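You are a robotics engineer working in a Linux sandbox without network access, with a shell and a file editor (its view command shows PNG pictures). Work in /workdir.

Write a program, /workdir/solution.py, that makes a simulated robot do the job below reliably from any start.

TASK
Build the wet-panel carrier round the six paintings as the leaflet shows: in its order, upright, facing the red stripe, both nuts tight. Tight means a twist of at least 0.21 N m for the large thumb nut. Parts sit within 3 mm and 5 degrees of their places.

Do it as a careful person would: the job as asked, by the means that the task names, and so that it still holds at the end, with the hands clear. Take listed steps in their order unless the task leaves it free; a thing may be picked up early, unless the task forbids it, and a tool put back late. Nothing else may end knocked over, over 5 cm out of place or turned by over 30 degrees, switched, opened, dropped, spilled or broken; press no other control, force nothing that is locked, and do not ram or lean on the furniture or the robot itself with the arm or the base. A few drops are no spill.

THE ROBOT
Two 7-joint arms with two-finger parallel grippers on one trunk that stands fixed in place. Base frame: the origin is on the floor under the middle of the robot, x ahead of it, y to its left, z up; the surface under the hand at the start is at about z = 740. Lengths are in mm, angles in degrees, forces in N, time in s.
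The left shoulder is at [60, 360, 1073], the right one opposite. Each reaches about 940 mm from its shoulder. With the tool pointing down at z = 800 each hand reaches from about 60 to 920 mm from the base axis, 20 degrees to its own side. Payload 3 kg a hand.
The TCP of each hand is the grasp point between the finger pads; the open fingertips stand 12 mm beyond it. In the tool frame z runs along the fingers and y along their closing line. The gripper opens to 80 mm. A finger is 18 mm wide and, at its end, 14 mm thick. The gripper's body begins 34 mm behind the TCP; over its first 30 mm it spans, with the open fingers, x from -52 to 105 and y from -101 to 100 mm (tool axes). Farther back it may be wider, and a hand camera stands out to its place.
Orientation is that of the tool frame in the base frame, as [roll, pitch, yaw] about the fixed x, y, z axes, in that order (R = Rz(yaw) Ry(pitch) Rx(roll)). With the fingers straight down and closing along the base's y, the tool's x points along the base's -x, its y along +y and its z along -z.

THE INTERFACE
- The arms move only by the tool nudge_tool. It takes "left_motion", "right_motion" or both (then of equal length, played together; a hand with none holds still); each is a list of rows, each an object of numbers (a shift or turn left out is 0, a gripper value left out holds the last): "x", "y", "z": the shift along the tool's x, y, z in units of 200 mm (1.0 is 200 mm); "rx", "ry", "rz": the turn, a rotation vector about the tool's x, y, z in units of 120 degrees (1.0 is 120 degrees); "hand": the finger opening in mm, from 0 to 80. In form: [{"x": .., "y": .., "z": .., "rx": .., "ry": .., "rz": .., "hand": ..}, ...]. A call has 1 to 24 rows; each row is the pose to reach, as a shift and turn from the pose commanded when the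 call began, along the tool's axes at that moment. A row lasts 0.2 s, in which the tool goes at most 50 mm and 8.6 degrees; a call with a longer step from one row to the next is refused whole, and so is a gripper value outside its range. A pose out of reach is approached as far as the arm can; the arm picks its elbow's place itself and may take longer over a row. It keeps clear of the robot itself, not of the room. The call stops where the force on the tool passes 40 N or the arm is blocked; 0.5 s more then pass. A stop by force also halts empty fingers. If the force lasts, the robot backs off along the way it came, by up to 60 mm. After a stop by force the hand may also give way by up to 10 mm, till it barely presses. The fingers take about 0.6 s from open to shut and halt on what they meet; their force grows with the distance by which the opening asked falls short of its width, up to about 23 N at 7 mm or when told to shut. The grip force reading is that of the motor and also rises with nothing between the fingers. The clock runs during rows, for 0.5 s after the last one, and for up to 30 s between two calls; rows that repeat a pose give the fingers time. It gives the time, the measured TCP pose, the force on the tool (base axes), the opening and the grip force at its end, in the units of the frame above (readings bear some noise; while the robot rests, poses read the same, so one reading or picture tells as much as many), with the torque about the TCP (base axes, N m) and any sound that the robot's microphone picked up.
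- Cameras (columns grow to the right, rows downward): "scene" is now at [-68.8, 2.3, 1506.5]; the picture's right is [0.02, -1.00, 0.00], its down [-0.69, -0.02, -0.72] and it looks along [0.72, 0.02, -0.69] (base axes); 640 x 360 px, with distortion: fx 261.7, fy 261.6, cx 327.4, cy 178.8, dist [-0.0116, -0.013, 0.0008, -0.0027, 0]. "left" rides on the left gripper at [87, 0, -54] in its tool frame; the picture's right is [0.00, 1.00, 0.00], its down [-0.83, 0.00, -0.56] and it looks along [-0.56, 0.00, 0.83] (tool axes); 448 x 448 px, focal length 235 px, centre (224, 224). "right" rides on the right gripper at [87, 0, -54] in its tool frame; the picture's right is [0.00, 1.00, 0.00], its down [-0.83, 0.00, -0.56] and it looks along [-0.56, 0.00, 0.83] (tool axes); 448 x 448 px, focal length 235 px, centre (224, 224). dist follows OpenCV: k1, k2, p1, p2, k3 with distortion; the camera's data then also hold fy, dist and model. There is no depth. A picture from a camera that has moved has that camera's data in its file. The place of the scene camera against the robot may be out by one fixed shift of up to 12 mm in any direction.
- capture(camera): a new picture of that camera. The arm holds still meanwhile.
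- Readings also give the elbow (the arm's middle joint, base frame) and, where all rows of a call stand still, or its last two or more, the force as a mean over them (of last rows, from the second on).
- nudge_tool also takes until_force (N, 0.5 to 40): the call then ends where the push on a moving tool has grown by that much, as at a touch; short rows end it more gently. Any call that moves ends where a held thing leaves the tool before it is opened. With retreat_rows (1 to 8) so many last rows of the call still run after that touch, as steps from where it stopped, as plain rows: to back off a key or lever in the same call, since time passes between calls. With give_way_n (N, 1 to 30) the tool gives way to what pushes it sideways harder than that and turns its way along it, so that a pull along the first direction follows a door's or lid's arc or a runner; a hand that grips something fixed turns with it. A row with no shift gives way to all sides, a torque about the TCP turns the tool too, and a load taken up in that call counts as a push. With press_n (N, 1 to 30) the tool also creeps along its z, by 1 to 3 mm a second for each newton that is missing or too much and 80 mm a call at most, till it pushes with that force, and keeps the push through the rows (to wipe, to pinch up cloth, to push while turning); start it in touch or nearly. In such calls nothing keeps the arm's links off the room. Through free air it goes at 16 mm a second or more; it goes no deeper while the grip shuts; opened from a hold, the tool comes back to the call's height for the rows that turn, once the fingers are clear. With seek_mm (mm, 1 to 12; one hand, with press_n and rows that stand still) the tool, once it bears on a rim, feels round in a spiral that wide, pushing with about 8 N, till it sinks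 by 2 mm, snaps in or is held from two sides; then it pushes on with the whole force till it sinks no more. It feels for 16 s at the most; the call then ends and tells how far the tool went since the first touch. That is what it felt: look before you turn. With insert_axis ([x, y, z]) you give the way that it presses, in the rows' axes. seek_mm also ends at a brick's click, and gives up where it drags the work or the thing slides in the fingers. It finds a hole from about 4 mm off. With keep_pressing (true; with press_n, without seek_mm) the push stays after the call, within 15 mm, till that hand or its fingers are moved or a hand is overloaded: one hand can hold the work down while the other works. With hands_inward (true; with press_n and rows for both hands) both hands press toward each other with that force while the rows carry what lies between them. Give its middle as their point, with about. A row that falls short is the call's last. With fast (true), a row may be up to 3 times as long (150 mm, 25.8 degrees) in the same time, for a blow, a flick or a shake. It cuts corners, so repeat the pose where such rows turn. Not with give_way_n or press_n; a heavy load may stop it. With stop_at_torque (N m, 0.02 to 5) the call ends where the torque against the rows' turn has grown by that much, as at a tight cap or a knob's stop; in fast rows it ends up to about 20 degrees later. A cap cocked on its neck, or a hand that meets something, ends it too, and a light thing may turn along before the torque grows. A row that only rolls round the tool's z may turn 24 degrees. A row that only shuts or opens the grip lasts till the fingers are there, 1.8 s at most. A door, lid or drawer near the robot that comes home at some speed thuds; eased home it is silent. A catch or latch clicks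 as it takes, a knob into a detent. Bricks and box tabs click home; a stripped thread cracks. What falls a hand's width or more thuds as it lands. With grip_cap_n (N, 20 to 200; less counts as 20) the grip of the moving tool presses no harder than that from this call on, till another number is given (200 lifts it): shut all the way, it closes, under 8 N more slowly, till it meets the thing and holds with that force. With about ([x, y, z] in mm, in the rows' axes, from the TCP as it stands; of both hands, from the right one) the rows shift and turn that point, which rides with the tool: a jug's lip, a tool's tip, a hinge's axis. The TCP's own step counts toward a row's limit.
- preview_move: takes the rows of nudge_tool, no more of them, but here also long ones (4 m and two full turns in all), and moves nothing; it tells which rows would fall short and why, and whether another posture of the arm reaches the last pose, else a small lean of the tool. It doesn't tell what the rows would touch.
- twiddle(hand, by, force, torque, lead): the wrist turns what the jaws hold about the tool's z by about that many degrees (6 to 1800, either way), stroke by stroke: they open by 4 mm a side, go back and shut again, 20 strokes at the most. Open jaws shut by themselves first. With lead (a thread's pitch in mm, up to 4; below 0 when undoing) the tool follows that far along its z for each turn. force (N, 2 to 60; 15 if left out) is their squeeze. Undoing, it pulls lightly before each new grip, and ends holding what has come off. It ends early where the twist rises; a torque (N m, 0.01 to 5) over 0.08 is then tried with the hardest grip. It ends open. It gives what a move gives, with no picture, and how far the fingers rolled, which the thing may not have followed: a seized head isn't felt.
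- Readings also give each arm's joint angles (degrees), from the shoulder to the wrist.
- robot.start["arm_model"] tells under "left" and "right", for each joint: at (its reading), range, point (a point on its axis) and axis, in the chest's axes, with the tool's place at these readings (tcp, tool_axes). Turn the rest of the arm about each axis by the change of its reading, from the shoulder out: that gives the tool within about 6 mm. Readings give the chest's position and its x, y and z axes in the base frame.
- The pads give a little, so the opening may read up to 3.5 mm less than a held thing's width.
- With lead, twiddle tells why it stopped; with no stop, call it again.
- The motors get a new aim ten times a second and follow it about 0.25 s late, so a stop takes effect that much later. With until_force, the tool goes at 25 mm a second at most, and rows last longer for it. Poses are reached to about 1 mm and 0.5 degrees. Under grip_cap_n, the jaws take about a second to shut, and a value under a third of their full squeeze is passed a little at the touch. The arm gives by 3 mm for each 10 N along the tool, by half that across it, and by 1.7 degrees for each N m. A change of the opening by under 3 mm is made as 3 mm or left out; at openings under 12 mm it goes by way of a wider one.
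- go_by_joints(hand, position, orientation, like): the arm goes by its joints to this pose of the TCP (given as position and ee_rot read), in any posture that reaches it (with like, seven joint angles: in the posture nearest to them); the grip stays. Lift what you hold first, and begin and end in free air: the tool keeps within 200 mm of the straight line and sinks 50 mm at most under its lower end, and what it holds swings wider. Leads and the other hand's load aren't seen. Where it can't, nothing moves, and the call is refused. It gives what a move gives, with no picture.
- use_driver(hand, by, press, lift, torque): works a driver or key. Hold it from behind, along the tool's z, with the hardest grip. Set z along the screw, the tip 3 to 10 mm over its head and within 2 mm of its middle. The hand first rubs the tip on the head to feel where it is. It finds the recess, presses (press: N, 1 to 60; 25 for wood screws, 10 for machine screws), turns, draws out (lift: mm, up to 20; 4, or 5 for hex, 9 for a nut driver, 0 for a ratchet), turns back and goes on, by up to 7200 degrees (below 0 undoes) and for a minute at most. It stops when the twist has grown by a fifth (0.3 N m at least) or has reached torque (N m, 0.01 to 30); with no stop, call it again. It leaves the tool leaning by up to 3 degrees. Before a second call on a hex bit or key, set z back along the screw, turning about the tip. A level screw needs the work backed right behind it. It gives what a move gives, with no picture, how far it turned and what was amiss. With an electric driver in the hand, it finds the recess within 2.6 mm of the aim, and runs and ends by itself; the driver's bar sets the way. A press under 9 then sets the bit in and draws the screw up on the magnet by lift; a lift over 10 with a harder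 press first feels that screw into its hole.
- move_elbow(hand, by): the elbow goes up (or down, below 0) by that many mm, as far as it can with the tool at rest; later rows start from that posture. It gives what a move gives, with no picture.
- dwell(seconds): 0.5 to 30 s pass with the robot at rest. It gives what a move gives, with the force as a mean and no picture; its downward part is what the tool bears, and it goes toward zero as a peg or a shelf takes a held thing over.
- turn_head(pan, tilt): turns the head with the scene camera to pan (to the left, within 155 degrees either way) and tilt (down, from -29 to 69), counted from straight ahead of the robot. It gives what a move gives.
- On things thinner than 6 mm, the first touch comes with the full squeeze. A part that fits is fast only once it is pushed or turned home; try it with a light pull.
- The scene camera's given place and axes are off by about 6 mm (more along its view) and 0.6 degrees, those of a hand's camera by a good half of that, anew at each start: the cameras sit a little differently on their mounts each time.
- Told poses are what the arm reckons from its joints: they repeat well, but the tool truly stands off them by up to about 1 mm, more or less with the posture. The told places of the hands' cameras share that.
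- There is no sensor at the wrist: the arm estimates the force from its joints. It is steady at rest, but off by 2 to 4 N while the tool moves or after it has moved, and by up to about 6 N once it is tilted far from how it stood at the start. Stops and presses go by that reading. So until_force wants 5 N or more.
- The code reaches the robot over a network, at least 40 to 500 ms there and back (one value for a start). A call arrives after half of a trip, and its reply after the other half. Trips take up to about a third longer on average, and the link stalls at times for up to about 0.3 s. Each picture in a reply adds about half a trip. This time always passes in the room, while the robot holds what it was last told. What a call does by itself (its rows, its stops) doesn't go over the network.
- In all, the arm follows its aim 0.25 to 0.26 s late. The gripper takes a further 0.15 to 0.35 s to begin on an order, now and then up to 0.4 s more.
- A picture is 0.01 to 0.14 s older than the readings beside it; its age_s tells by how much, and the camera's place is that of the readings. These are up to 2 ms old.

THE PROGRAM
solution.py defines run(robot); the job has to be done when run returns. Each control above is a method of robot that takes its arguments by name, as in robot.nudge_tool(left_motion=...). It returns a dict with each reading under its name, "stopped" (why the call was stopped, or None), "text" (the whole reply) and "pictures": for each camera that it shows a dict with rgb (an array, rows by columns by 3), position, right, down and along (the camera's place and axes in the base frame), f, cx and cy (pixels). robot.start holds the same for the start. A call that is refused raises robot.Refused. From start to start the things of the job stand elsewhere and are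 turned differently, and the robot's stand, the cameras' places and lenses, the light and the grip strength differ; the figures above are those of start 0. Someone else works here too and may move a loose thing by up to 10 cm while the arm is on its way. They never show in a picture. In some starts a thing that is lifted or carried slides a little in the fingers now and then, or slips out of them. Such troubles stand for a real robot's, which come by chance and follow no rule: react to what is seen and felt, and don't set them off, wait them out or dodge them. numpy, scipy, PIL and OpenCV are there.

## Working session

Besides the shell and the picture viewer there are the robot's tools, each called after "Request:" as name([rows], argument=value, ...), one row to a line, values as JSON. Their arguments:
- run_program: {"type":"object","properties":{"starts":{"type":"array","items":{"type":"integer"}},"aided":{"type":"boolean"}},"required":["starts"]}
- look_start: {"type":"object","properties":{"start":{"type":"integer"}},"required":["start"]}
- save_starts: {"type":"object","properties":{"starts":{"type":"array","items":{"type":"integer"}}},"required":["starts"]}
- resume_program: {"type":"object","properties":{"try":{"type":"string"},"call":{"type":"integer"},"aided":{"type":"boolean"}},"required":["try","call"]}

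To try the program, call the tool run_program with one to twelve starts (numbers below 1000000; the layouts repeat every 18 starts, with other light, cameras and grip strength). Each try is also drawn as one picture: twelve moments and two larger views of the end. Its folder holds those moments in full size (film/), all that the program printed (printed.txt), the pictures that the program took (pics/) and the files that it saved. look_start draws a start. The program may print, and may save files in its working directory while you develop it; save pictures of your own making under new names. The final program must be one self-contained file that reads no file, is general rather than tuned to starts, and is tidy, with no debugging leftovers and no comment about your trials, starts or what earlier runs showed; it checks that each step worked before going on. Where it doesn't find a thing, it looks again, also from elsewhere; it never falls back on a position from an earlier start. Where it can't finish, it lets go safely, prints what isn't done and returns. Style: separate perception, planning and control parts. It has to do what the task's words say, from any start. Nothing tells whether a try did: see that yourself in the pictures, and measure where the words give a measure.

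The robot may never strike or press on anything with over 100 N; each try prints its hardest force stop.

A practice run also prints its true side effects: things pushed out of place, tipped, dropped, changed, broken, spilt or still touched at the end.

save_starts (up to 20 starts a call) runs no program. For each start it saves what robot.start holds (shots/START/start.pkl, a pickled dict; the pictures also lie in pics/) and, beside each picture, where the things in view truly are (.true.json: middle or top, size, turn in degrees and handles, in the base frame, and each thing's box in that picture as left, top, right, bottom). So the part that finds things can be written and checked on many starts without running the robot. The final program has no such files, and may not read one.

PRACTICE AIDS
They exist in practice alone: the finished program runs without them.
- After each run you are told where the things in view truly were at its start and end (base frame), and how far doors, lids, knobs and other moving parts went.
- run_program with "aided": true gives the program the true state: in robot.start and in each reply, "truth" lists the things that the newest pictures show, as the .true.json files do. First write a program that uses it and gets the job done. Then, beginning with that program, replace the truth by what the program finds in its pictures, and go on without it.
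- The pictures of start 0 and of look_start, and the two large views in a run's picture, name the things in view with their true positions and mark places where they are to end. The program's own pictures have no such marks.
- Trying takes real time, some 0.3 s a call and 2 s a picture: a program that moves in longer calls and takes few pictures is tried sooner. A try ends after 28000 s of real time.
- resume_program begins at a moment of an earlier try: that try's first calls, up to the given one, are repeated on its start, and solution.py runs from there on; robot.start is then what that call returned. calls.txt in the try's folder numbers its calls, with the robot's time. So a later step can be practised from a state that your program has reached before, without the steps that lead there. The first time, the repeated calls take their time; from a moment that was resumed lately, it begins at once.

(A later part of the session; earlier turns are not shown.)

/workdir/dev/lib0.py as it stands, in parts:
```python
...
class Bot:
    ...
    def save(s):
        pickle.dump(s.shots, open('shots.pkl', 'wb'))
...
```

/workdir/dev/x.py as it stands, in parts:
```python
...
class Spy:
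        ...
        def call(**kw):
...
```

Request:
run_program(starts=[175,176,177,178,179,180,181,182,183,184,185,186])

```text
start 175: the program ran to its end; ended at 1613 s after 843 calls; force stops 0; side effects: none; picture: runs/060_start175/film.png
truly, at the start (base frame, mm): carrier floor middle [695.0, 55.0, 816.0], turned 101.0 degrees; grooved end wall middle [568.0, 471.0, 805.0], turned -82.0 degrees; plywood guard middle [565.0, 273.0, 763.0], turned -68.0 degrees; grooved end wall middle [575.0, -396.0, 805.0], turned 73.0 degrees; plywood guard middle [513.0, -172.0, 763.0], turned -100.0 degrees; landscape painting middle [611.0, -189.0, 795.0], turned -100.0 degrees; landscape painting middle [602.0, 289.0, 795.0], turned -68.0 degrees; landscape painting middle [671.0, -199.0, 795.0], turned -100.0 degrees; landscape painting middle [713.0, 334.0, 795.0], turned -68.0 degrees; landscape painting middle [552.0, -178.0, 795.0], turned -100.0 degrees; landscape painting middle [658.0, 311.0, 795.0], turned -68.0 degrees; clamping bar middle [430.0, -267.0, 746.0], turned 89.0 degrees; carrying handle middle [429.0, 349.0, 767.0], turned -99.0 degrees; large thumb nut middle [379.0, 103.0, 747.0], turned 23.0 degrees; large thumb nut middle [447.0, 26.0, 747.0], turned 95.0 degrees; slotted drying block middle [639.0, 304.0, 750.0], turned -68.0 degrees
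truly, at the end (base frame, mm): carrier floor middle [695.0, 55.0, 816.0], turned 100.0 degrees; grooved end wall middle [709.0, -22.0, 804.0], turned 100.0 degrees; grooved end wall middle [681.0, 132.0, 804.0], turned -80.0 degrees; plywood guard middle [633.0, 45.0, 773.0], turned 100.0 degrees; landscape painting middle [651.0, 48.0, 805.0], turned 100.0 degrees; landscape painting middle [668.0, 49.0, 805.0], turned 100.0 degrees; landscape painting middle [686.0, 54.0, 805.0], turned 101.0 degrees; landscape painting middle [740.0, 63.0, 805.0], turned 100.0 degrees; clamping bar middle [696.0, 55.0, 865.0], turned 100.0 degrees; carrying handle middle [696.0, 55.0, 898.0], turned -80.0 degrees; large thumb nut middle [714.0, -44.0, 884.0], turned 30.0 degrees; large thumb nut middle [677.0, 155.0, 884.0], turned -164.0 degrees
The carrier is built and both nuts are tight.

start 176: the program ran to its end; ended at 1534 s after 868 calls; force stops 0; side effects: none; picture: runs/060_start176/film.png
truly, at the start (base frame, mm): carrier floor middle [635.0, 73.0, 816.0], turned 17.0 degrees; grooved end wall middle [658.0, 480.0, 805.0], turned -117.0 degrees; plywood guard middle [551.0, 292.0, 763.0], turned -86.0 degrees; grooved end wall middle [698.0, -296.0, 805.0], turned 77.0 degrees; plywood guard middle [645.0, -169.0, 763.0], turned -83.0 degrees; landscape painting middle [744.0, -156.0, 795.0], turned -83.0 degrees; landscape painting middle [591.0, 295.0, 795.0], turned -86.0 degrees; landscape painting middle [803.0, -149.0, 795.0], turned -83.0 degrees; landscape painting middle [711.0, 304.0, 795.0], turned -86.0 degrees; landscape painting middle [684.0, -164.0, 795.0], turned -83.0 degrees; landscape painting middle [651.0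, 299.0, 795.0], turned -86.0 degrees; clamping bar middle [443.0, 107.0, 746.0], turned -97.0 degrees; carrying handle middle [431.0, 361.0, 767.0], turned -57.0 degrees; large thumb nut middle [657.0, -420.0, 747.0], turned -39.0 degrees; large thumb nut middle [474.0, -209.0, 747.0], turned 61.0 degrees; slotted drying block middle [631.0, 298.0, 750.0], turned -86.0 degrees
truly, at the end (base frame, mm): carrier floor middle [654.0, 79.0, 816.0], turned 15.0 degrees; grooved end wall middle [730.0, 98.0, 804.0], turned -165.0 degrees; grooved end wall middle [579.0, 59.0, 804.0], turned 15.0 degrees; landscape painting middle [643.0, 123.0, 805.0], turned 15.0 degrees; landscape painting middle [647.0, 105.0, 805.0], turned 15.0 degrees; landscape painting middle [662.0, 53.0, 805.0], turned 15.0 degrees; landscape painting middle [666.0, 36.0, 805.0], turned 15.0 degrees; clamping bar middle [654.0, 79.0, 865.0], turned -165.0 degrees; carrying handle middle [654.0, 79.0, 898.0], turned -165.0 degrees; large thumb nut middle [557.0, 53.0, 884.0], turned -25.0 degrees; large thumb nut middle [752.0, 104.0, 884.0], turned -72.0 degrees
The carrier is built and both nuts are tight.

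start 177: the program ran to its end; ended at 1453 s after 823 calls; force stops 0; side effects: none; picture: runs/060_start177/film.png
truly, at the start (base frame, mm): carrier floor middle [639.0, 237.0, 816.0], turned 12.0 degrees; grooved end wall middle [708.0, 619.0, 805.0], turned -85.0 degrees; plywood guard middle [574.0, 455.0, 763.0], turned -88.0 degrees; grooved end wall middle [671.0, -220.0, 805.0], turned 96.0 degrees; plywood guard middle [559.0, -96.0, 763.0], turned -91.0 degrees; landscape painting middle [659.0, -97.0, 795.0], turned -91.0 degrees; landscape painting middle [614.0, 456.0, 795.0], turned -88.0 degrees; landscape painting middle [719.0, -98.0, 795.0], turned -91.0 degrees; landscape painting middle [734.0, 460.0, 795.0], turned -88.0 degrees; landscape painting middle [599.0, -96.0, 795.0], turned -91.0 degrees; landscape painting middle [674.0, 458.0, 795.0], turned -88.0 degrees; clamping bar middle [435.0, 245.0, 746.0], turned 80.0 degrees; carrying handle middle [461.0, 542.0, 767.0], turned 111.0 degrees; large thumb nut middle [475.0, -88.0, 747.0], turned -112.0 degrees; large thumb nut middle [495.0, -242.0, 747.0], turned -27.0 degrees; slotted drying block middle [654.0, 458.0, 750.0], turned -88.0 degrees
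truly, at the end (base frame, mm): carrier floor middle [622.0, 162.0, 816.0], turned 36.0 degrees; grooved end wall middle [686.0, 208.0, 804.0], turned -144.0 degrees; plywood guard middle [585.0, 213.0, 773.0], turned 36.0 degrees; grooved end wall middle [559.0, 116.0, 804.0], turned 36.0 degrees; landscape painting middle [597.0, 199.0, 805.0], turned 36.0 degrees; landscape painting middle [607.0, 183.0, 805.0], turned 36.0 degrees; landscape painting middle [639.0, 140.0, 805.0], turned 36.0 degrees; landscape painting middle [648.0, 125.0, 805.0], turned 36.0 degrees; clamping bar middle [622.0, 161.0, 865.0], turned 36.0 degrees; carrying handle middle [622.0, 162.0, 898.0], turned 36.0 degrees; large thumb nut middle [704.0, 222.0, 884.0], turned -164.0 degrees; large thumb nut middle [541.0, 103.0, 884.0], turned -75.0 degrees
The carrier is built and both nuts are tight.

start 178: the program ran to its end; ended at 1583 s after 907 calls; force stops 0; side effects: none; picture: runs/060_start178/film.png
truly, at the start (base frame, mm): carrier floor middle [634.0, 46.0, 816.0], turned 61.0 degrees; grooved end wall middle [661.0, 486.0, 805.0], turned -111.0 degrees; plywood guard middle [443.0, 289.0, 763.0], turned -81.0 degrees; grooved end wall middle [573.0, -381.0, 805.0], turned 102.0 degrees; plywood guard middle [483.0, -195.0, 763.0], turned -91.0 degrees; landscape painting middle [583.0, -197.0, 795.0], turned -91.0 degrees; landscape painting middle [482.0, 295.0, 795.0], turned -81.0 degrees; landscape painting middle [643.0, -198.0, 795.0], turned -91.0 degrees; landscape painting middle [601.0, 315.0, 795.0], turned -81.0 degrees; landscape painting middle [523.0, -195.0, 795.0], turned -91.0 degrees; landscape painting middle [541.0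, 305.0, 795.0], turned -81.0 degrees; clamping bar middle [384.0, -154.0, 746.0], turned -73.0 degrees; carrying handle middle [358.0, 224.0, 767.0], turned 75.0 degrees; large thumb nut middle [422.0, -309.0, 747.0], turned -121.0 degrees; large thumb nut middle [537.0, -313.0, 747.0], turned 87.0 degrees; slotted drying block middle [522.0, 302.0, 750.0], turned -81.0 degrees
truly, at the end (base frame, mm): carrier floor middle [634.0, 44.0, 816.0], turned 61.0 degrees; grooved end wall middle [672.0, 112.0, 804.0], turned -119.0 degrees; grooved end wall middle [596.0, -24.0, 804.0], turned 61.0 degrees; plywood guard middle [579.0, 75.0, 773.0], turned 61.0 degrees; landscape painting middle [594.0, 65.0, 805.0], turned 61.0 degrees; landscape painting middle [611.0, 56.0, 805.0], turned 61.0 degrees; landscape painting middle [626.0, 49.0, 805.0], turned 61.0 degrees; landscape painting middle [658.0, 31.0, 805.0], turned 61.0 degrees; landscape painting middle [674.0, 22.0, 805.0], turned 61.0 degrees; clamping bar middle [634.0, 43.0, 865.0], turned -119.0 degrees; carrying handle middle [634.0, 43.0, 898.0], turned 61.0 degrees; large thumb nut middle [683.0, 132.0, 884.0], turned 78.0 degrees; large thumb nut middle [585.0, -44.0, 884.0], turned 130.0 degrees
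Trouble: the left hand was stopped on its way
The carrier is built and both nuts are tight.

start 179: the program ran to its end; ended at 1800 s after 824 calls; force stops 0; side effects: none; picture: runs/060_start179/film.png
truly, at the start (base frame, mm): carrier floor middle [711.0, 80.0, 816.0], turned -143.0 degrees; grooved end wall middle [751.0, 508.0, 805.0], turned -112.0 degrees; plywood guard middle [605.0, 380.0, 763.0], turned -106.0 degrees; grooved end wall middle [615.0, -327.0, 805.0], turned 86.0 degrees; plywood guard middle [615.0, -180.0, 763.0], turned -91.0 degrees; landscape painting middle [715.0, -182.0, 795.0], turned -91.0 degrees; landscape painting middle [644.0, 369.0, 795.0], turned -106.0 degrees; landscape painting middle [775.0, -183.0, 795.0], turned -91.0 degrees; landscape painting middle [759.0, 335.0, 795.0], turned -106.0 degrees; landscape painting middle [655.0, -181.0, 795.0], turned -91.0 degrees; landscape painting middle [701.0, 352.0, 795.0], turned -106.0 degrees; clamping bar middle [501.0, 82.0, 746.0], turned -83.0 degrees; carrying handle middle [496.0, 377.0, 767.0], turned -111.0 degrees; large thumb nut middle [422.0, 180.0, 747.0], turned -18.0 degrees; large thumb nut middle [514.0, -84.0, 747.0], turned 77.0 degrees; slotted drying block middle [682.0, 358.0, 750.0], turned -106.0 degrees
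truly, at the end (base frame, mm): carrier floor middle [696.0, 52.0, 816.0], turned -144.0 degrees; grooved end wall middle [759.0, 98.0, 804.0], turned -144.0 degrees; plywood guard middle [658.0, 103.0, 773.0], turned -144.0 degrees; grooved end wall middle [633.0, 6.0, 804.0], turned 36.0 degrees; landscape painting middle [723.0, 17.0, 805.0], turned -144.0 degrees; landscape painting middle [680.0, 74.0, 805.0], turned -144.0 degrees; landscape painting middle [669.0, 88.0, 805.0], turned -144.0 degrees; clamping bar middle [696.0, 52.0, 865.0], turned 36.0 degrees; carrying handle middle [696.0, 52.0, 898.0], turned 36.0 degrees; large thumb nut middle [777.0, 112.0, 884.0], turned 162.0 degrees; large thumb nut middle [614.0, -7.0, 884.0], turned -137.0 degrees
The carrier is built and both nuts are tight.

start 180: the program ran to its end; ended at 1863 s after 907 calls; force stops 0; side effects: none; picture: runs/060_start180/film.png
truly, at the start (base frame, mm): carrier floor middle [806.0, 86.0, 816.0], turned 127.0 degrees; grooved end wall middle [729.0, 466.0, 805.0], turned -104.0 degrees; plywood guard middle [673.0, 336.0, 763.0], turned -91.0 degrees; grooved end wall middle [711.0, -326.0, 805.0], turned 100.0 degrees; plywood guard middle [729.0, -160.0, 763.0], turned -104.0 degrees; landscape painting middle [826.0, -184.0, 795.0], turned -104.0 degrees; landscape painting middle [713.0, 335.0, 795.0], turned -91.0 degrees; landscape painting middle [884.0, -199.0, 795.0], turned -104.0 degrees; landscape painting middle [833.0, 334.0, 795.0], turned -91.0 degrees; landscape painting middle [767.0, -170.0, 795.0], turned -104.0 degrees; landscape painting middle [773.0, 335.0, 795.0], turned -91.0 degrees; clamping bar middle [611.0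, 39.0, 746.0], turned 90.0 degrees; carrying handle middle [596.0, 371.0, 767.0], turned 81.0 degrees; large thumb nut middle [584.0, -196.0, 747.0], turned 55.0 degrees; large thumb nut middle [599.0, -294.0, 747.0], turned -66.0 degrees; mortised block middle [711.0, -326.0, 748.0], turned -80.0 degrees
truly, at the end (base frame, mm): carrier floor middle [665.0, 61.0, 816.0], turned 151.0 degrees; grooved end wall middle [734.0, 23.0, 804.0], turned 152.0 degrees; plywood guard middle [636.0, 6.0, 773.0], turned 151.0 degrees; grooved end wall middle [597.0, 98.0, 804.0], turned -28.0 degrees; landscape painting middle [644.0, 21.0, 805.0], turned 151.0 degrees; landscape painting middle [653.0, 37.0, 805.0], turned 151.0 degrees; landscape painting middle [678.0, 84.0, 805.0], turned 151.0 degrees; landscape painting middle [687.0, 100.0, 805.0], turned 151.0 degrees; clamping bar middle [666.0, 61.0, 865.0], turned 151.0 degrees; carrying handle middle [666.0, 61.0, 898.0], turned 151.0 degrees; large thumb nut middle [754.0, 13.0, 884.0], turned 94.0 degrees; large thumb nut middle [577.0, 109.0, 884.0], turned 15.0 degrees
The carrier is built and both nuts are tight.

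start 181: the program ran to its end; ended at 1850 s after 942 calls; force stops 0; side effects: none; picture: runs/060_start181/film.png
truly, at the start (base frame, mm): carrier floor middle [658.0, 95.0, 816.0], turned 97.0 degrees; grooved end wall middle [660.0, 536.0, 805.0], turned -95.0 degrees; plywood guard middle [646.0, 385.0, 763.0], turned -85.0 degrees; grooved end wall middle [753.0, -344.0, 805.0], turned 73.0 degrees; plywood guard middle [559.0, -164.0, 763.0], turned -98.0 degrees; landscape painting middle [658.0, -177.0, 795.0], turned -98.0 degrees; landscape painting middle [686.0, 389.0, 795.0], turned -85.0 degrees; landscape painting middle [717.0, -185.0, 795.0], turned -98.0 degrees; landscape painting middle [805.0, 399.0, 795.0], turned -85.0 degrees; landscape painting middle [599.0, -170.0, 795.0], turned -98.0 degrees; landscape painting middle [745.0, 394.0, 795.0], turned -85.0 degrees; clamping bar middle [480.0, 116.0, 746.0], turned 78.0 degrees; carrying handle middle [501.0, 411.0, 767.0], turned -71.0 degrees; large thumb nut middle [830.0, 113.0, 747.0], turned -69.0 degrees; large thumb nut middle [820.0, -162.0, 747.0], turned 163.0 degrees; slotted drying block middle [638.0, -175.0, 750.0], turned -98.0 degrees
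truly, at the end (base frame, mm): carrier floor middle [657.0, 96.0, 816.0], turned 96.0 degrees; grooved end wall middle [667.0, 18.0, 804.0], turned 96.0 degrees; plywood guard middle [595.0, 89.0, 773.0], turned 97.0 degrees; grooved end wall middle [649.0, 173.0, 804.0], turned -84.0 degrees; landscape painting middle [612.0, 91.0, 805.0], turned 97.0 degrees; landscape painting middle [631.0, 93.0, 805.0], turned 97.0 degrees; landscape painting middle [649.0, 96.0, 805.0], turned 97.0 degrees; landscape painting middle [684.0, 99.0, 805.0], turned 97.0 degrees; landscape painting middle [703.0, 102.0, 805.0], turned 97.0 degrees; clamping bar middle [657.0, 96.0, 865.0], turned 97.0 degrees; carrying handle middle [657.0, 95.0, 898.0], turned -83.0 degrees; large thumb nut middle [646.0, 196.0, 884.0], turned -54.0 degrees; large thumb nut middle [669.0, -5.0, 884.0], turned -100.0 degrees
Trouble: the left hand was stopped on its way
The carrier is built and both nuts are tight.

start 182: the program ran to its end; ended at 1509 s after 892 calls; force stops 0; side effects: none; picture: runs/060_start182/film.png
truly, at the start (base frame, mm): carrier floor middle [723.0, 98.0, 816.0], turned -75.0 degrees; grooved end wall middle [749.0, 513.0, 805.0], turned -84.0 degrees; plywood guard middle [646.0, 388.0, 763.0], turned -96.0 degrees; grooved end wall middle [795.0, -314.0, 805.0], turned 79.0 degrees; plywood guard middle [651.0, -197.0, 763.0], turned -64.0 degrees; landscape painting middle [741.0, -153.0, 795.0], turned -64.0 degrees; landscape painting middle [686.0, 384.0, 795.0], turned -96.0 degrees; landscape painting middle [795.0, -127.0, 795.0], turned -64.0 degrees; landscape painting middle [805.0, 371.0, 795.0], turned -96.0 degrees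; landscape painting middle [687.0, -179.0, 795.0], turned -64.0 degrees; landscape painting middle [745.0, 377.0, 795.0], turned -96.0 degrees; clamping bar middle [561.0, 181.0, 746.0], turned -96.0 degrees; carrying handle middle [536.0, 543.0, 767.0], turned 96.0 degrees; large thumb nut middle [514.0, 10.0, 747.0], turned 165.0 degrees; large thumb nut middle [647.0, -348.0, 747.0], turned 27.0 degrees; slotted drying block middle [726.0, 379.0, 750.0], turned -96.0 degrees
truly, at the end (base frame, mm): carrier floor middle [664.0, 74.0, 816.0], turned -100.0 degrees; grooved end wall middle [651.0, -3.0, 804.0], turned 80.0 degrees; plywood guard middle [601.0, 85.0, 773.0], turned -100.0 degrees; grooved end wall middle [677.0, 151.0, 804.0], turned -100.0 degrees; landscape painting middle [708.0, 66.0, 805.0], turned -100.0 degrees; landscape painting middle [690.0, 69.0, 805.0], turned -99.0 degrees; landscape painting middle [655.0, 76.0, 805.0], turned -100.0 degrees; landscape painting middle [637.0, 78.0, 805.0], turned -100.0 degrees; landscape painting middle [619.0, 82.0, 805.0], turned -100.0 degrees; clamping bar middle [663.0, 74.0, 865.0], turned 80.0 degrees; carrying handle middle [663.0, 75.0, 898.0], turned -100.0 degrees; large thumb nut middle [681.0, 173.0, 884.0], turned -51.0 degrees; large thumb nut middle [647.0, -26.0, 884.0], turned -102.0 degrees
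The carrier is built and both nuts are tight.

start 183: the program ran to its end; ended at 1859 s after 1112 calls; force stops 0; side effects: none; picture: runs/060_start183/film.png
truly, at the start (base frame, mm): carrier floor middle [631.0, 11.0, 816.0], turned 9.0 degrees; grooved end wall middle [589.0, 406.0, 805.0], turned -77.0 degrees; plywood guard middle [553.0, 224.0, 763.0], turned -81.0 degrees; grooved end wall middle [513.0, -439.0, 805.0], turned 66.0 degrees; plywood guard middle [567.0, -238.0, 763.0], turned -81.0 degrees; landscape painting middle [666.0, -222.0, 795.0], turned -81.0 degrees; landscape painting middle [593.0, 230.0, 795.0], turned -81.0 degrees; landscape painting middle [725.0, -213.0, 795.0], turned -81.0 degrees; landscape painting middle [712.0, 248.0, 795.0], turned -81.0 degrees; landscape painting middle [607.0, -232.0, 795.0], turned -81.0 degrees; landscape painting middle [652.0, 239.0, 795.0], turned -81.0 degrees; clamping bar middle [433.0, -4.0, 746.0], turned -92.0 degrees; carrying handle middle [471.0, 300.0, 767.0], turned 88.0 degrees; large thumb nut middle [508.0, -143.0, 747.0], turned 0.0 degrees; large thumb nut middle [629.0, -510.0, 747.0], turned 38.0 degrees; mortised block middle [513.0, -439.0, 748.0], turned -114.0 degrees
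truly, at the end (base frame, mm): carrier floor middle [623.0, 9.0, 816.0], turned 12.0 degrees; grooved end wall middle [547.0, -8.0, 804.0], turned 12.0 degrees; plywood guard middle [611.0, 70.0, 773.0], turned -168.0 degrees; grooved end wall middle [700.0, 24.0, 804.0], turned -168.0 degrees; landscape painting middle [615.0, 53.0, 805.0], turned 12.0 degrees; landscape painting middle [618.0, 35.0, 805.0], turned 12.0 degrees; landscape painting middle [629.0, -18.0, 805.0], turned 12.0 degrees; landscape painting middle [632.0, -36.0, 805.0], turned 12.0 degrees; clamping bar middle [623.0, 9.0, 865.0], turned -168.0 degrees; carrying handle middle [624.0, 9.0, 898.0], turned 11.0 degrees; large thumb nut middle [524.0, -12.0, 885.0], turned -38.0 degrees; mortised block middle [513.0, -439.0, 748.0], turned -114.0 degrees
Trouble: the right hand was stopped on its way
Trouble: a nut isn't on its rod
Trouble: a nut doesn't run down
Trouble: a nut doesn't run down
Trouble: a nut doesn't run down
Trouble: a nut doesn't run down
Trouble: a nut doesn't run down
Not done: tightening the nuts

start 184: the program ran to its end; ended at 1812 s after 884 calls; force stops 0; side effects: none; picture: runs/060_start184/film.png
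truly, at the start (base frame, mm): carrier floor middle [781.0, 146.0, 816.0], turned -102.0 degrees; grooved end wall middle [711.0, 580.0, 805.0], turned -113.0 degrees; plywood guard middle [682.0, 405.0, 763.0], turned -74.0 degrees; grooved end wall middle [777.0, -272.0, 805.0], turned 87.0 degrees; plywood guard middle [606.0, -149.0, 763.0], turned -70.0 degrees; landscape painting middle [700.0, -114.0, 795.0], turned -70.0 degrees; landscape painting middle [720.0, 416.0, 795.0], turned -74.0 degrees; landscape painting middle [756.0, -94.0, 795.0], turned -70.0 degrees; landscape painting middle [835.0, 449.0, 795.0], turned -74.0 degrees; landscape painting middle [643.0, -135.0, 795.0], turned -70.0 degrees; landscape painting middle [778.0, 433.0, 795.0], turned -74.0 degrees; clamping bar middle [549.0, 131.0, 746.0], turned 90.0 degrees; carrying handle middle [485.0, 363.0, 767.0], turned -88.0 degrees; large thumb nut middle [638.0, 179.0, 747.0], turned -124.0 degrees; large thumb nut middle [883.0, -158.0, 747.0], turned 98.0 degrees; slotted drying block middle [759.0, 427.0, 750.0], turned -74.0 degrees
truly, at the end (base frame, mm): carrier floor middle [636.0, 145.0, 816.0], turned -143.0 degrees; grooved end wall middle [698.0, 192.0, 804.0], turned -143.0 degrees; grooved end wall middle [574.0, 98.0, 804.0], turned 37.0 degrees; plywood guard middle [598.0, 195.0, 773.0], turned -143.0 degrees; landscape painting middle [663.0, 109.0, 805.0], turned -143.0 degrees; landscape painting middle [653.0, 124.0, 805.0], turned -143.0 degrees; landscape painting middle [631.0, 153.0, 805.0], turned -143.0 degrees; landscape painting middle [619.0, 167.0, 805.0], turned -143.0 degrees; landscape painting middle [609.0, 181.0, 805.0], turned -143.0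 degrees; clamping bar middle [636.0, 146.0, 865.0], turned 37.0 degrees; carrying handle middle [636.0, 146.0, 898.0], turned 37.0 degrees; large thumb nut middle [717.0, 206.0, 884.0], turned 11.0 degrees; large thumb nut middle [556.0, 84.0, 884.0], turned 22.0 degrees
The carrier is built and both nuts are tight.

start 185: the program ran to its end; ended at 1675 s after 796 calls; force stops 0; side effects: none; picture: runs/060_start185/film.png
truly, at the start (base frame, mm): carrier floor middle [729.0, 33.0, 816.0], turned -177.0 degrees; grooved end wall middle [694.0, 482.0, 805.0], turned -97.0 degrees; plywood guard middle [674.0, 332.0, 763.0], turned -93.0 degrees; grooved end wall middle [806.0, -361.0, 805.0], turned 92.0 degrees; plywood guard middle [748.0, -196.0, 763.0], turned -86.0 degrees; landscape painting middle [847.0, -189.0, 795.0], turned -86.0 degrees; landscape painting middle [714.0, 330.0, 795.0], turned -93.0 degrees; landscape painting middle [907.0, -184.0, 795.0], turned -86.0 degrees; landscape painting middle [834.0, 323.0, 795.0], turned -93.0 degrees; landscape painting middle [788.0, -193.0, 795.0], turned -86.0 degrees; landscape painting middle [774.0, 326.0, 795.0], turned -93.0 degrees; clamping bar middle [520.0, -121.0, 746.0], turned -77.0 degrees; carrying handle middle [615.0, 281.0, 767.0], turned -93.0 degrees; large thumb nut middle [549.0, 183.0, 747.0], turned -10.0 degrees; large thumb nut middle [542.0, 76.0, 747.0], turned -165.0 degrees; slotted drying block middle [754.0, 328.0, 750.0], turned -93.0 degrees
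truly, at the end (base frame, mm): carrier floor middle [690.0, 34.0, 816.0], turned -176.0 degrees; grooved end wall middle [768.0, 38.0, 804.0], turned -177.0 degrees; grooved end wall middle [612.0, 29.0, 804.0], turned 4.0 degrees; landscape painting middle [693.0, -11.0, 805.0], turned -176.0 degrees; landscape painting middle [693.0, 6.0, 805.0], turned -176.0 degrees; landscape painting middle [689.0, 60.0, 805.0], turned -176.0 degrees; landscape painting middle [688.0, 78.0, 805.0], turned -176.0 degrees; clamping bar middle [690.0, 34.0, 865.0], turned 4.0 degrees; carrying handle middle [689.0, 34.0, 898.0], turned 4.0 degrees; large thumb nut middle [589.0, 27.0, 884.0], turned 98.0 degrees; large thumb nut middle [791.0, 40.0, 884.0], turned 127.0 degrees
The carrier is built and both nuts are tight.

start 186: the program ran to its end; ended at 1644 s after 881 calls; force stops 0; side effects: none; picture: runs/060_start186/film.png
truly, at the start (base frame, mm): carrier floor middle [642.0, 29.0, 816.0], turned 4.0 degrees; grooved end wall middle [632.0, 439.0, 805.0], turned -54.0 degrees; plywood guard middle [687.0, 234.0, 763.0], turned -100.0 degrees; grooved end wall middle [702.0, -440.0, 805.0], turned 100.0 degrees; plywood guard middle [472.0, -198.0, 763.0], turned -97.0 degrees; landscape painting middle [571.0, -209.0, 795.0], turned -97.0 degrees; landscape painting middle [727.0, 228.0, 795.0], turned -100.0 degrees; landscape painting middle [631.0, -216.0, 795.0], turned -97.0 degrees; landscape painting middle [845.0, 208.0, 795.0], turned -100.0 degrees; landscape painting middle [512.0, -202.0, 795.0], turned -97.0 degrees; landscape painting middle [786.0, 218.0, 795.0], turned -100.0 degrees; clamping bar middle [450.0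, 63.0, 746.0], turned -91.0 degrees; carrying handle middle [511.0, 276.0, 767.0], turned 93.0 degrees; large thumb nut middle [583.0, -368.0, 747.0], turned 123.0 degrees; large thumb nut middle [814.0, -307.0, 747.0], turned -82.0 degrees; slotted drying block middle [766.0, 221.0, 750.0], turned -100.0 degrees
truly, at the end (base frame, mm): carrier floor middle [641.0, 0.0, 816.0], turned -6.0 degrees; grooved end wall middle [563.0, 8.0, 804.0], turned -6.0 degrees; grooved end wall middle [718.0, -9.0, 804.0], turned 174.0 degrees; plywood guard middle [634.0, -63.0, 773.0], turned 174.0 degrees; landscape painting middle [646.0, 45.0, 805.0], turned -6.0 degrees; landscape painting middle [644.0, 26.0, 805.0], turned -6.0 degrees; landscape painting middle [638.0, -28.0, 805.0], turned -6.0 degrees; landscape painting middle [636.0, -45.0, 805.0], turned -6.0 degrees; clamping bar middle [640.0, -1.0, 865.0], turned 173.0 degrees; carrying handle middle [640.0, -1.0, 898.0], turned -6.0 degrees; large thumb nut middle [540.0, 11.0, 884.0], turned -7.0 degrees; large thumb nut middle [741.0, -12.0, 884.0], turned -96.0 degrees
The carrier is built and both nuts are tight.
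```

```bash
cd /workdir; cp solution.py tmp/solution_060.py; ls runs/060_start183 runs/060_start183/pics | head -20; ls runs/060_start183/pics | grep png | tail -50 | tr '\n' ' '; head -5 runs/060_start183/calls.txt | cut -c1-300; grep -n -i "stop\|left the\|slip" runs/060_start183/calls.txt | tail -20 | cut -c1-260
```

```text
runs/060_start183:
calls.txt
film
film.png
pics
printed.txt
solution.py

runs/060_start183/pics:
000_left.json
000_left.png
000_right.json
000_right.png
000_scene.json
000_scene.png
007_left.json
007_left.png
012_left.json
012_left.png
017_left.json
773_left.png 777_left.png 782_left.png 793_right.png 798_right.png 806_left.png 811_left.png 814_left.png 820_left.png 823_left.png 828_left.png 831_left.png 836_left.png 839_left.png 844_left.png 847_left.png 852_left.png 860_left.png 864_left.png 868_left.png 872_left.png 876_left.png 881_left.png 887_right.png 891_right.png 895_right.png 899_right.png 903_right.png 907_right.png 914_left.png 919_left.png 922_left.png 927_left.png 930_left.png 935_left.png 938_left.png 944_left.png 947_left.png 952_left.png 955_left.png 960_left.png 966_left.png 971_left.png 974_left.png 979_left.png 982_left.png 987_left.png 990_left.png 995_left.png 998_left.png 1 3.6 s nudge_tool
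2 7.2 s nudge_tool
3 9.0 s go_by_joints
4 9.9 s nudge_tool
5 11.3 s dwell
```

View /workdir/runs/060_start183/film.png

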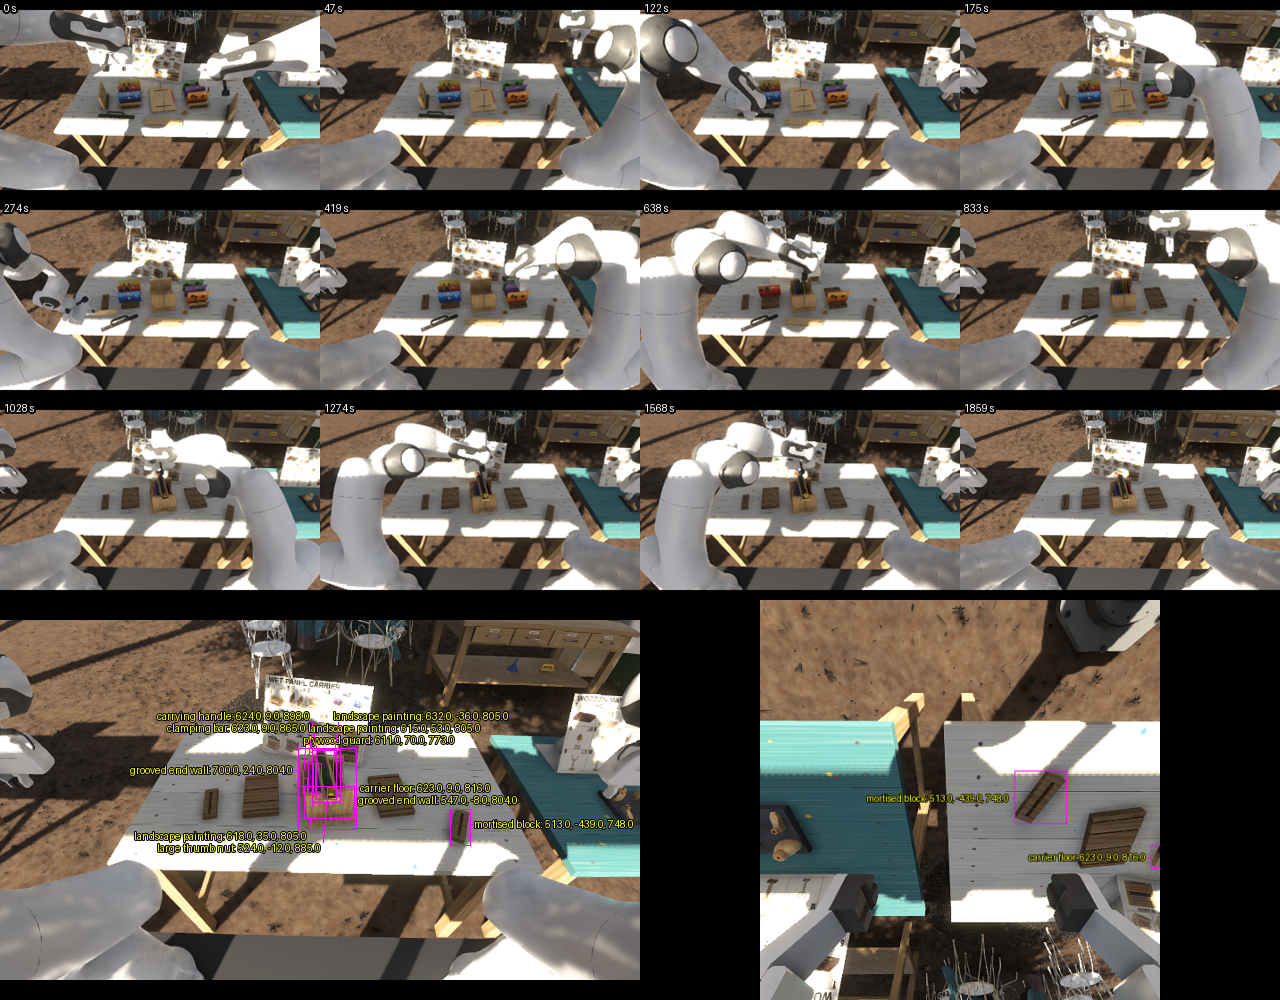

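```bash
cd /workdir; grep -n "twiddle\|capture\|go_by" runs/060_start183/calls.txt | awk '$1+0>560 && $1+0<830 {printf "%s %s | ", $1, $4}' | sed 's/[0-9]*://g' ; cat > dev/mp.py <<'E'
import sys,glob
from PIL import Image, ImageDraw
run=sys.argv[1]; crop=sys.argv[2]; ids=sys.argv[3:]
ims=[]
for i in ids:
    f=glob.glob(f'/workdir/runs/{run}/pics/{int(i):03d}_*.png')[0]; im=Image.open(f).convert('RGB')
    if crop!='-': im=im.crop(tuple(map(int,crop.split(',')))).resize((400,400),Image.LANCZOS)
    else: im=im.resize((400,400))
    ImageDraw.Draw(im).text((4,4),f.split('/')[-1],fill=(255,255,0)); ims.append(im)
n=min(4,len(ims)); S=Image.new('RGB',(400*n,400*((len(ims)+n-1)//n)))
for k,im in enumerate(ims): S.paste(im,(400*(k%n),400*(k//n)))
S.save('/workdir/tmp/m1.png')
E
```

```text
563 capture | 568 capture | 571 capture | 573 go_by_joints | 576 capture | 579 capture | 587 capture | 591 capture | 593 go_by_joints | 595 go_by_joints | 598 capture | 603 capture | 606 capture | 608 go_by_joints | 611 capture | 614 capture | 618 capture | 622 capture | 624 go_by_joints | 626 go_by_joints | 629 capture | 635 capture | 637 go_by_joints | 641 capture | 651 go_by_joints | 654 capture | 660 capture | 662 go_by_joints | 666 capture | 675 capture | 685 go_by_joints | 689 capture | 691 twiddle | 694 capture | 697 capture | 699 twiddle | 702 capture | 704 go_by_joints | 706 go_by_joints | 710 capture | 712 twiddle | 715 capture | 719 capture | 721 twiddle | 724 capture | 728 go_by_joints | 730 go_by_joints | 734 capture | 736 twiddle | 739 capture | 741 go_by_joints | 743 go_by_joints | 747 capture | 749 twiddle | 752 capture | 755 capture | 757 twiddle | 760 capture | 763 capture | 765 twiddle | 768 capture | 771 capture | 773 twiddle | 776 capture | 779 capture | 781 twiddle |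 784 capture | 787 capture | 789 twiddle | 792 capture | 797 go_by_joints | 800 capture | 801 go_by_joints | 804 capture | 805 go_by_joints | 808 capture | 809 go_by_joints | 812 capture | 813 go_by_joints | 816 capture | 817 go_by_joints | 820 capture | 821 go_by_joints | 823 go_by_joints | 826 capture | 827 go_by_joints | 
```

```bash
cd /workdir; ls runs/060_start183/pics | grep png | awk -F_ '$1+0>640 && $1+0<830' | tr '\n' ' '; sed -n 624,760p runs/060_start183/calls.txt | awk '{printf "%s:%s%s ", $1, $2, substr($4,1,2)}'
```

```text
643_right.png 650_left.png 655_left.png 658_left.png 664_left.png 667_left.png 671_left.png 675_left.png 682_right.png 688_right.png 694_right.png 708_right.png 714_right.png 720_right.png 730_right.png 744_right.png 750_right.png 753_right.png 758_right.png 767_left.png 773_left.png 777_left.png 782_left.png 793_right.png 798_right.png 806_left.png 811_left.png 814_left.png 820_left.png 823_left.png 828_left.png 624:946.4go 625:947.3nu 626:950.1go 627:951.4nu 628:952.5dw 629:952.7ca 630:955.3nu 631:957.4nu 632:959.2nu 633:960.7nu 634:961.8dw 635:962.0ca 636:964.4nu 637:967.3go 638:968.4nu 639:969.6nu 640:970.7dw 641:970.9ca 642:972.3nu 643:973.4nu 644:975.4nu 645:976.2nu 646:977.7nu 647:993.7nu 648:994.9nu 649:996.2nu 650:997.3nu 651:1001.1go 652:1002.5nu 653:1003.7dw 654:1003.9ca 655:1006.5nu 656:1008.7nu 657:1010.5nu 658:1012.0nu 659:1013.1dw 660:1013.3ca 661:1015.7nu 662:1018.4go 663:1019.6nu 664:1020.7nu 665:1021.9dw 666:1022.1ca 667:1023.5nu 668:1025.6nu 669:1026.5nu 670:1028.1nu 671:1036.4nu 672:1037.5nu 673:1038.5nu 674:1039.7dw 675:1039.8ca 676:1041.9nu 677:1042.8nu 678:1044.8nu 679:1045.7nu 680:1047.3nu 681:1062.7nu 682:1063.7nu 683:1065.0nu 684:1066.1nu 685:1068.5go 686:1070.1nu 687:1071.0nu 688:1072.1dw 689:1072.3ca 690:1073.8nu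 691:1133.9tw 692:1135.0nu 693:1136.2dw 694:1136.3ca 695:1138.1nu 696:1139.3dw 697:1139.5ca 698:1141.1nu 699:1190.6tw 700:1191.6nu 701:1192.8dw 702:1193.0ca 703:1194.4nu 704:1197.4go 705:1198.3nu 706:1202.0go 707:1204.2nu 708:1205.0nu 709:1206.2dw 710:1206.4ca 711:1207.7nu 712:1274.2tw 713:1275.3nu 714:1276.5dw 715:1276.6ca 716:1282.0nu 717:1282.9nu 718:1284.1dw 719:1284.2ca 720:1285.6nu 721:1337.5tw 722:1338.6nu 723:1340.0dw 724:1340.2ca 725:1341.6nu 726:1342.9nu 727:1343.8nu 728:1347.0go 729:1347.9nu 730:1351.2go 731:1352.6nu 732:1353.5nu 733:1354.6dw 734:1354.8ca 735:1356.4nu 736:1384.1tw 737:1385.2nu 738:1386.3dw 739:1386.5ca 740:1388.0nu 741:1390.7go 742:1391.5nu 743:1395.3go 744:1397.4nu 745:1398.3nu 746:1399.5dw 747:1399.7ca 748:1401.0nu 749:1404.3tw 750:1405.4nu 751:1406.6dw 752:1406.7ca 753:1408.4nu 754:1409.6dw 755:1409.7ca 756:1411.1nu 757:1414.4tw 758:1415.5nu 759:1416.7dw 760:1416.8ca 
```

```bash
cd /workdir; cat > dev/mp.py <<'E'
"""python mp.py RUNDIR crop call..   pictures of a clean run by call number"""
import sys,glob
from PIL import Image, ImageDraw
run='/workdir/runs/'+sys.argv[1]; crop=sys.argv[2]; ids=sys.argv[3:]
caps=[int(l.split()[0]) for l in open(run+'/calls.txt') if 'capture' in l]
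F=sorted([f for f in glob.glob(run+'/pics/*.png') if not f.split('/')[-1].startswith('000')],key=lambda f:int(f.split('/')[-1].split('_')[0]))
print(len(caps),len(F)); M=dict(zip(caps,F))
ims=[]
for i in ids:
    f=M[int(i)]; im=Image.open(f).convert('RGB')
    if crop!='-': im=im.crop(tuple(map(int,crop.split(',')))).resize((400,400),Image.LANCZOS)
    else: im=im.resize((400,400))
    ImageDraw.Draw(im).text((4,4),i+' '+f.split('/')[-1],fill=(255,255,0)); ims.append(im)
n=min(4,len(ims)); S=Image.new('RGB',(400*n,400*((len(ims)+n-1)//n)))
for k,im in enumerate(ims): S.paste(im,(400*(k%n),400*(k//n)))
S.save('/workdir/tmp/m1.png')
E
python dev/mp.py 060_start183 124,100,324,300 666 675 710 715 719 724 734 739 747 752 755 792
```

```text
215 215
```

View /workdir/tmp/m1.png

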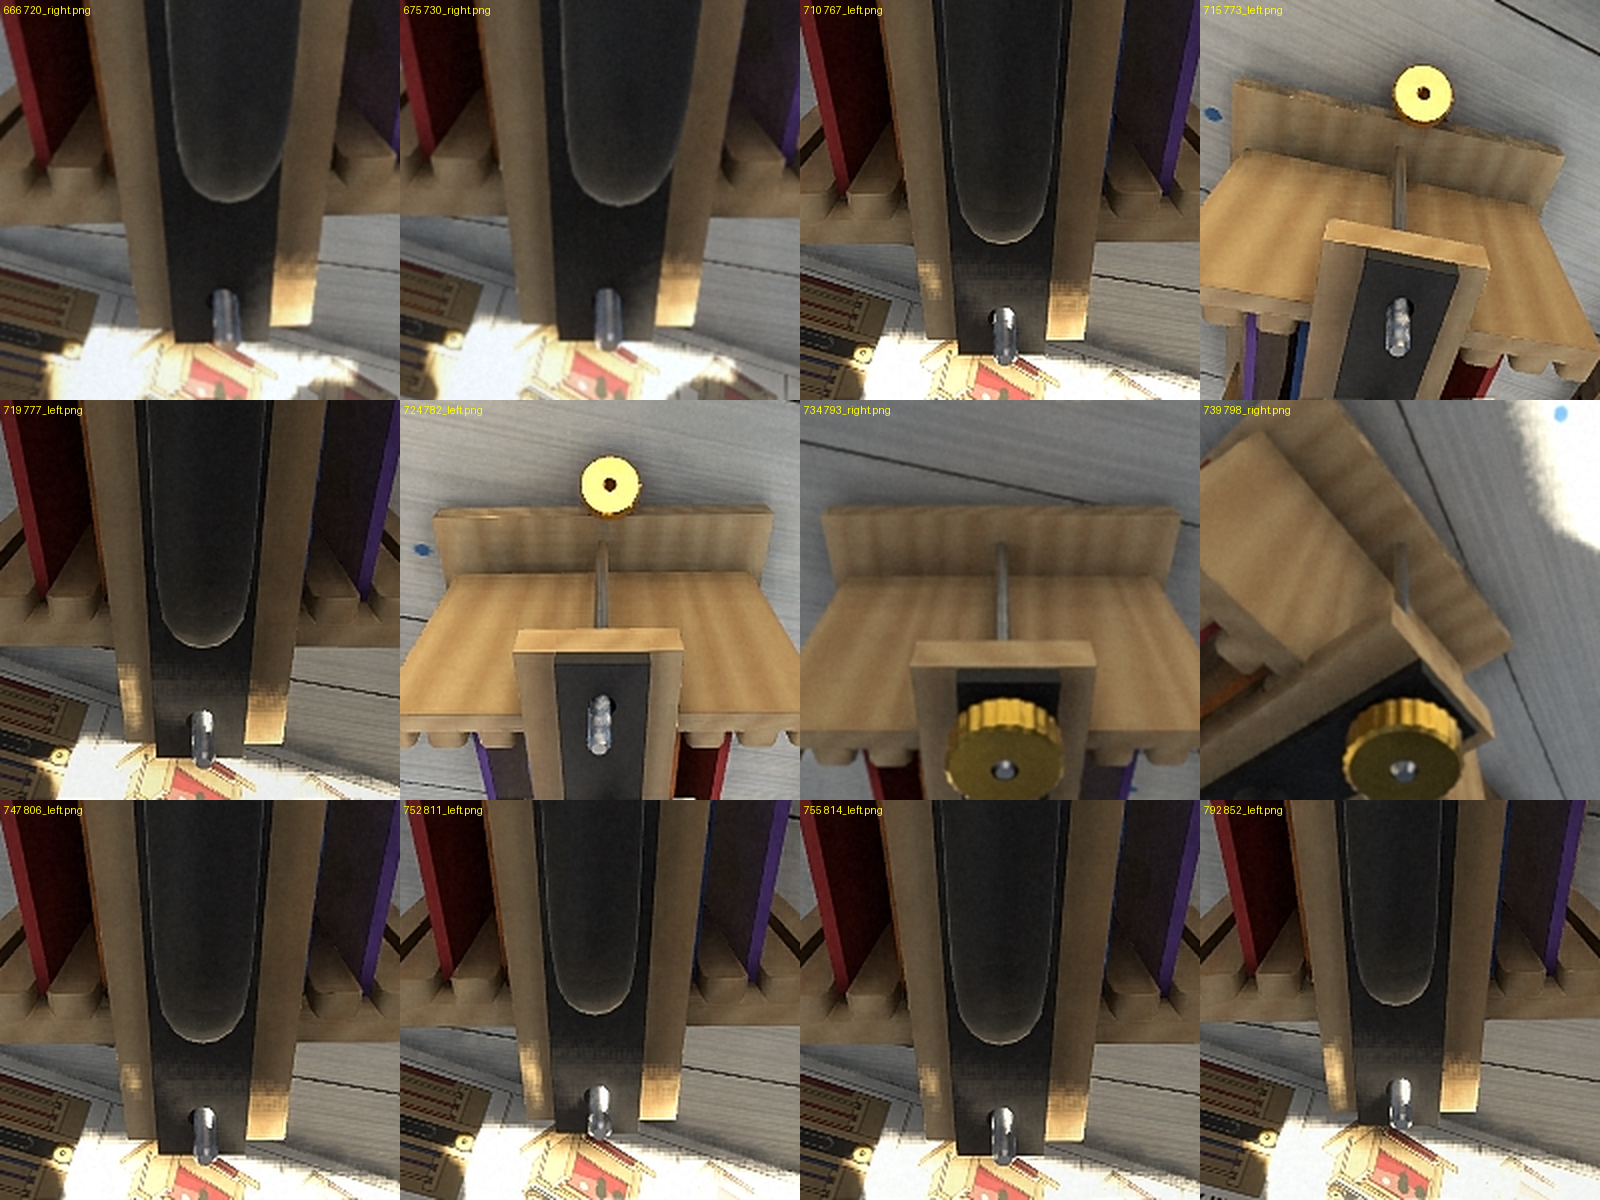

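```bash
cd /workdir; python dev/mp.py 060_start183 - 629 635 641 654 660 666 675 710; sed -n 660,690p runs/060_start183/calls.txt | tr '\n' ';'
```

```text
215 215
660 1013.3 s capture;661 1015.7 s nudge_tool;662 1018.4 s go_by_joints;663 1019.6 s nudge_tool;664 1020.7 s nudge_tool;665 1021.9 s dwell;666 1022.1 s capture;667 1023.5 s nudge_tool;668 1025.6 s nudge_tool;669 1026.5 s nudge_tool;670 1028.1 s nudge_tool;671 1036.4 s nudge_tool;672 1037.5 s nudge_tool;673 1038.5 s nudge_tool;674 1039.7 s dwell;675 1039.8 s capture;676 1041.9 s nudge_tool;677 1042.8 s nudge_tool;678 1044.8 s nudge_tool;679 1045.7 s nudge_tool;680 1047.3 s nudge_tool;681 1062.7 s nudge_tool;682 1063.7 s nudge_tool;683 1065.0 s nudge_tool;684 1066.1 s nudge_tool;685 1068.5 s go_by_joints;686 1070.1 s nudge_tool;687 1071.0 s nudge_tool;688 1072.1 s dwell;689 1072.3 s capture;690 1073.8 s nudge_tool;
```

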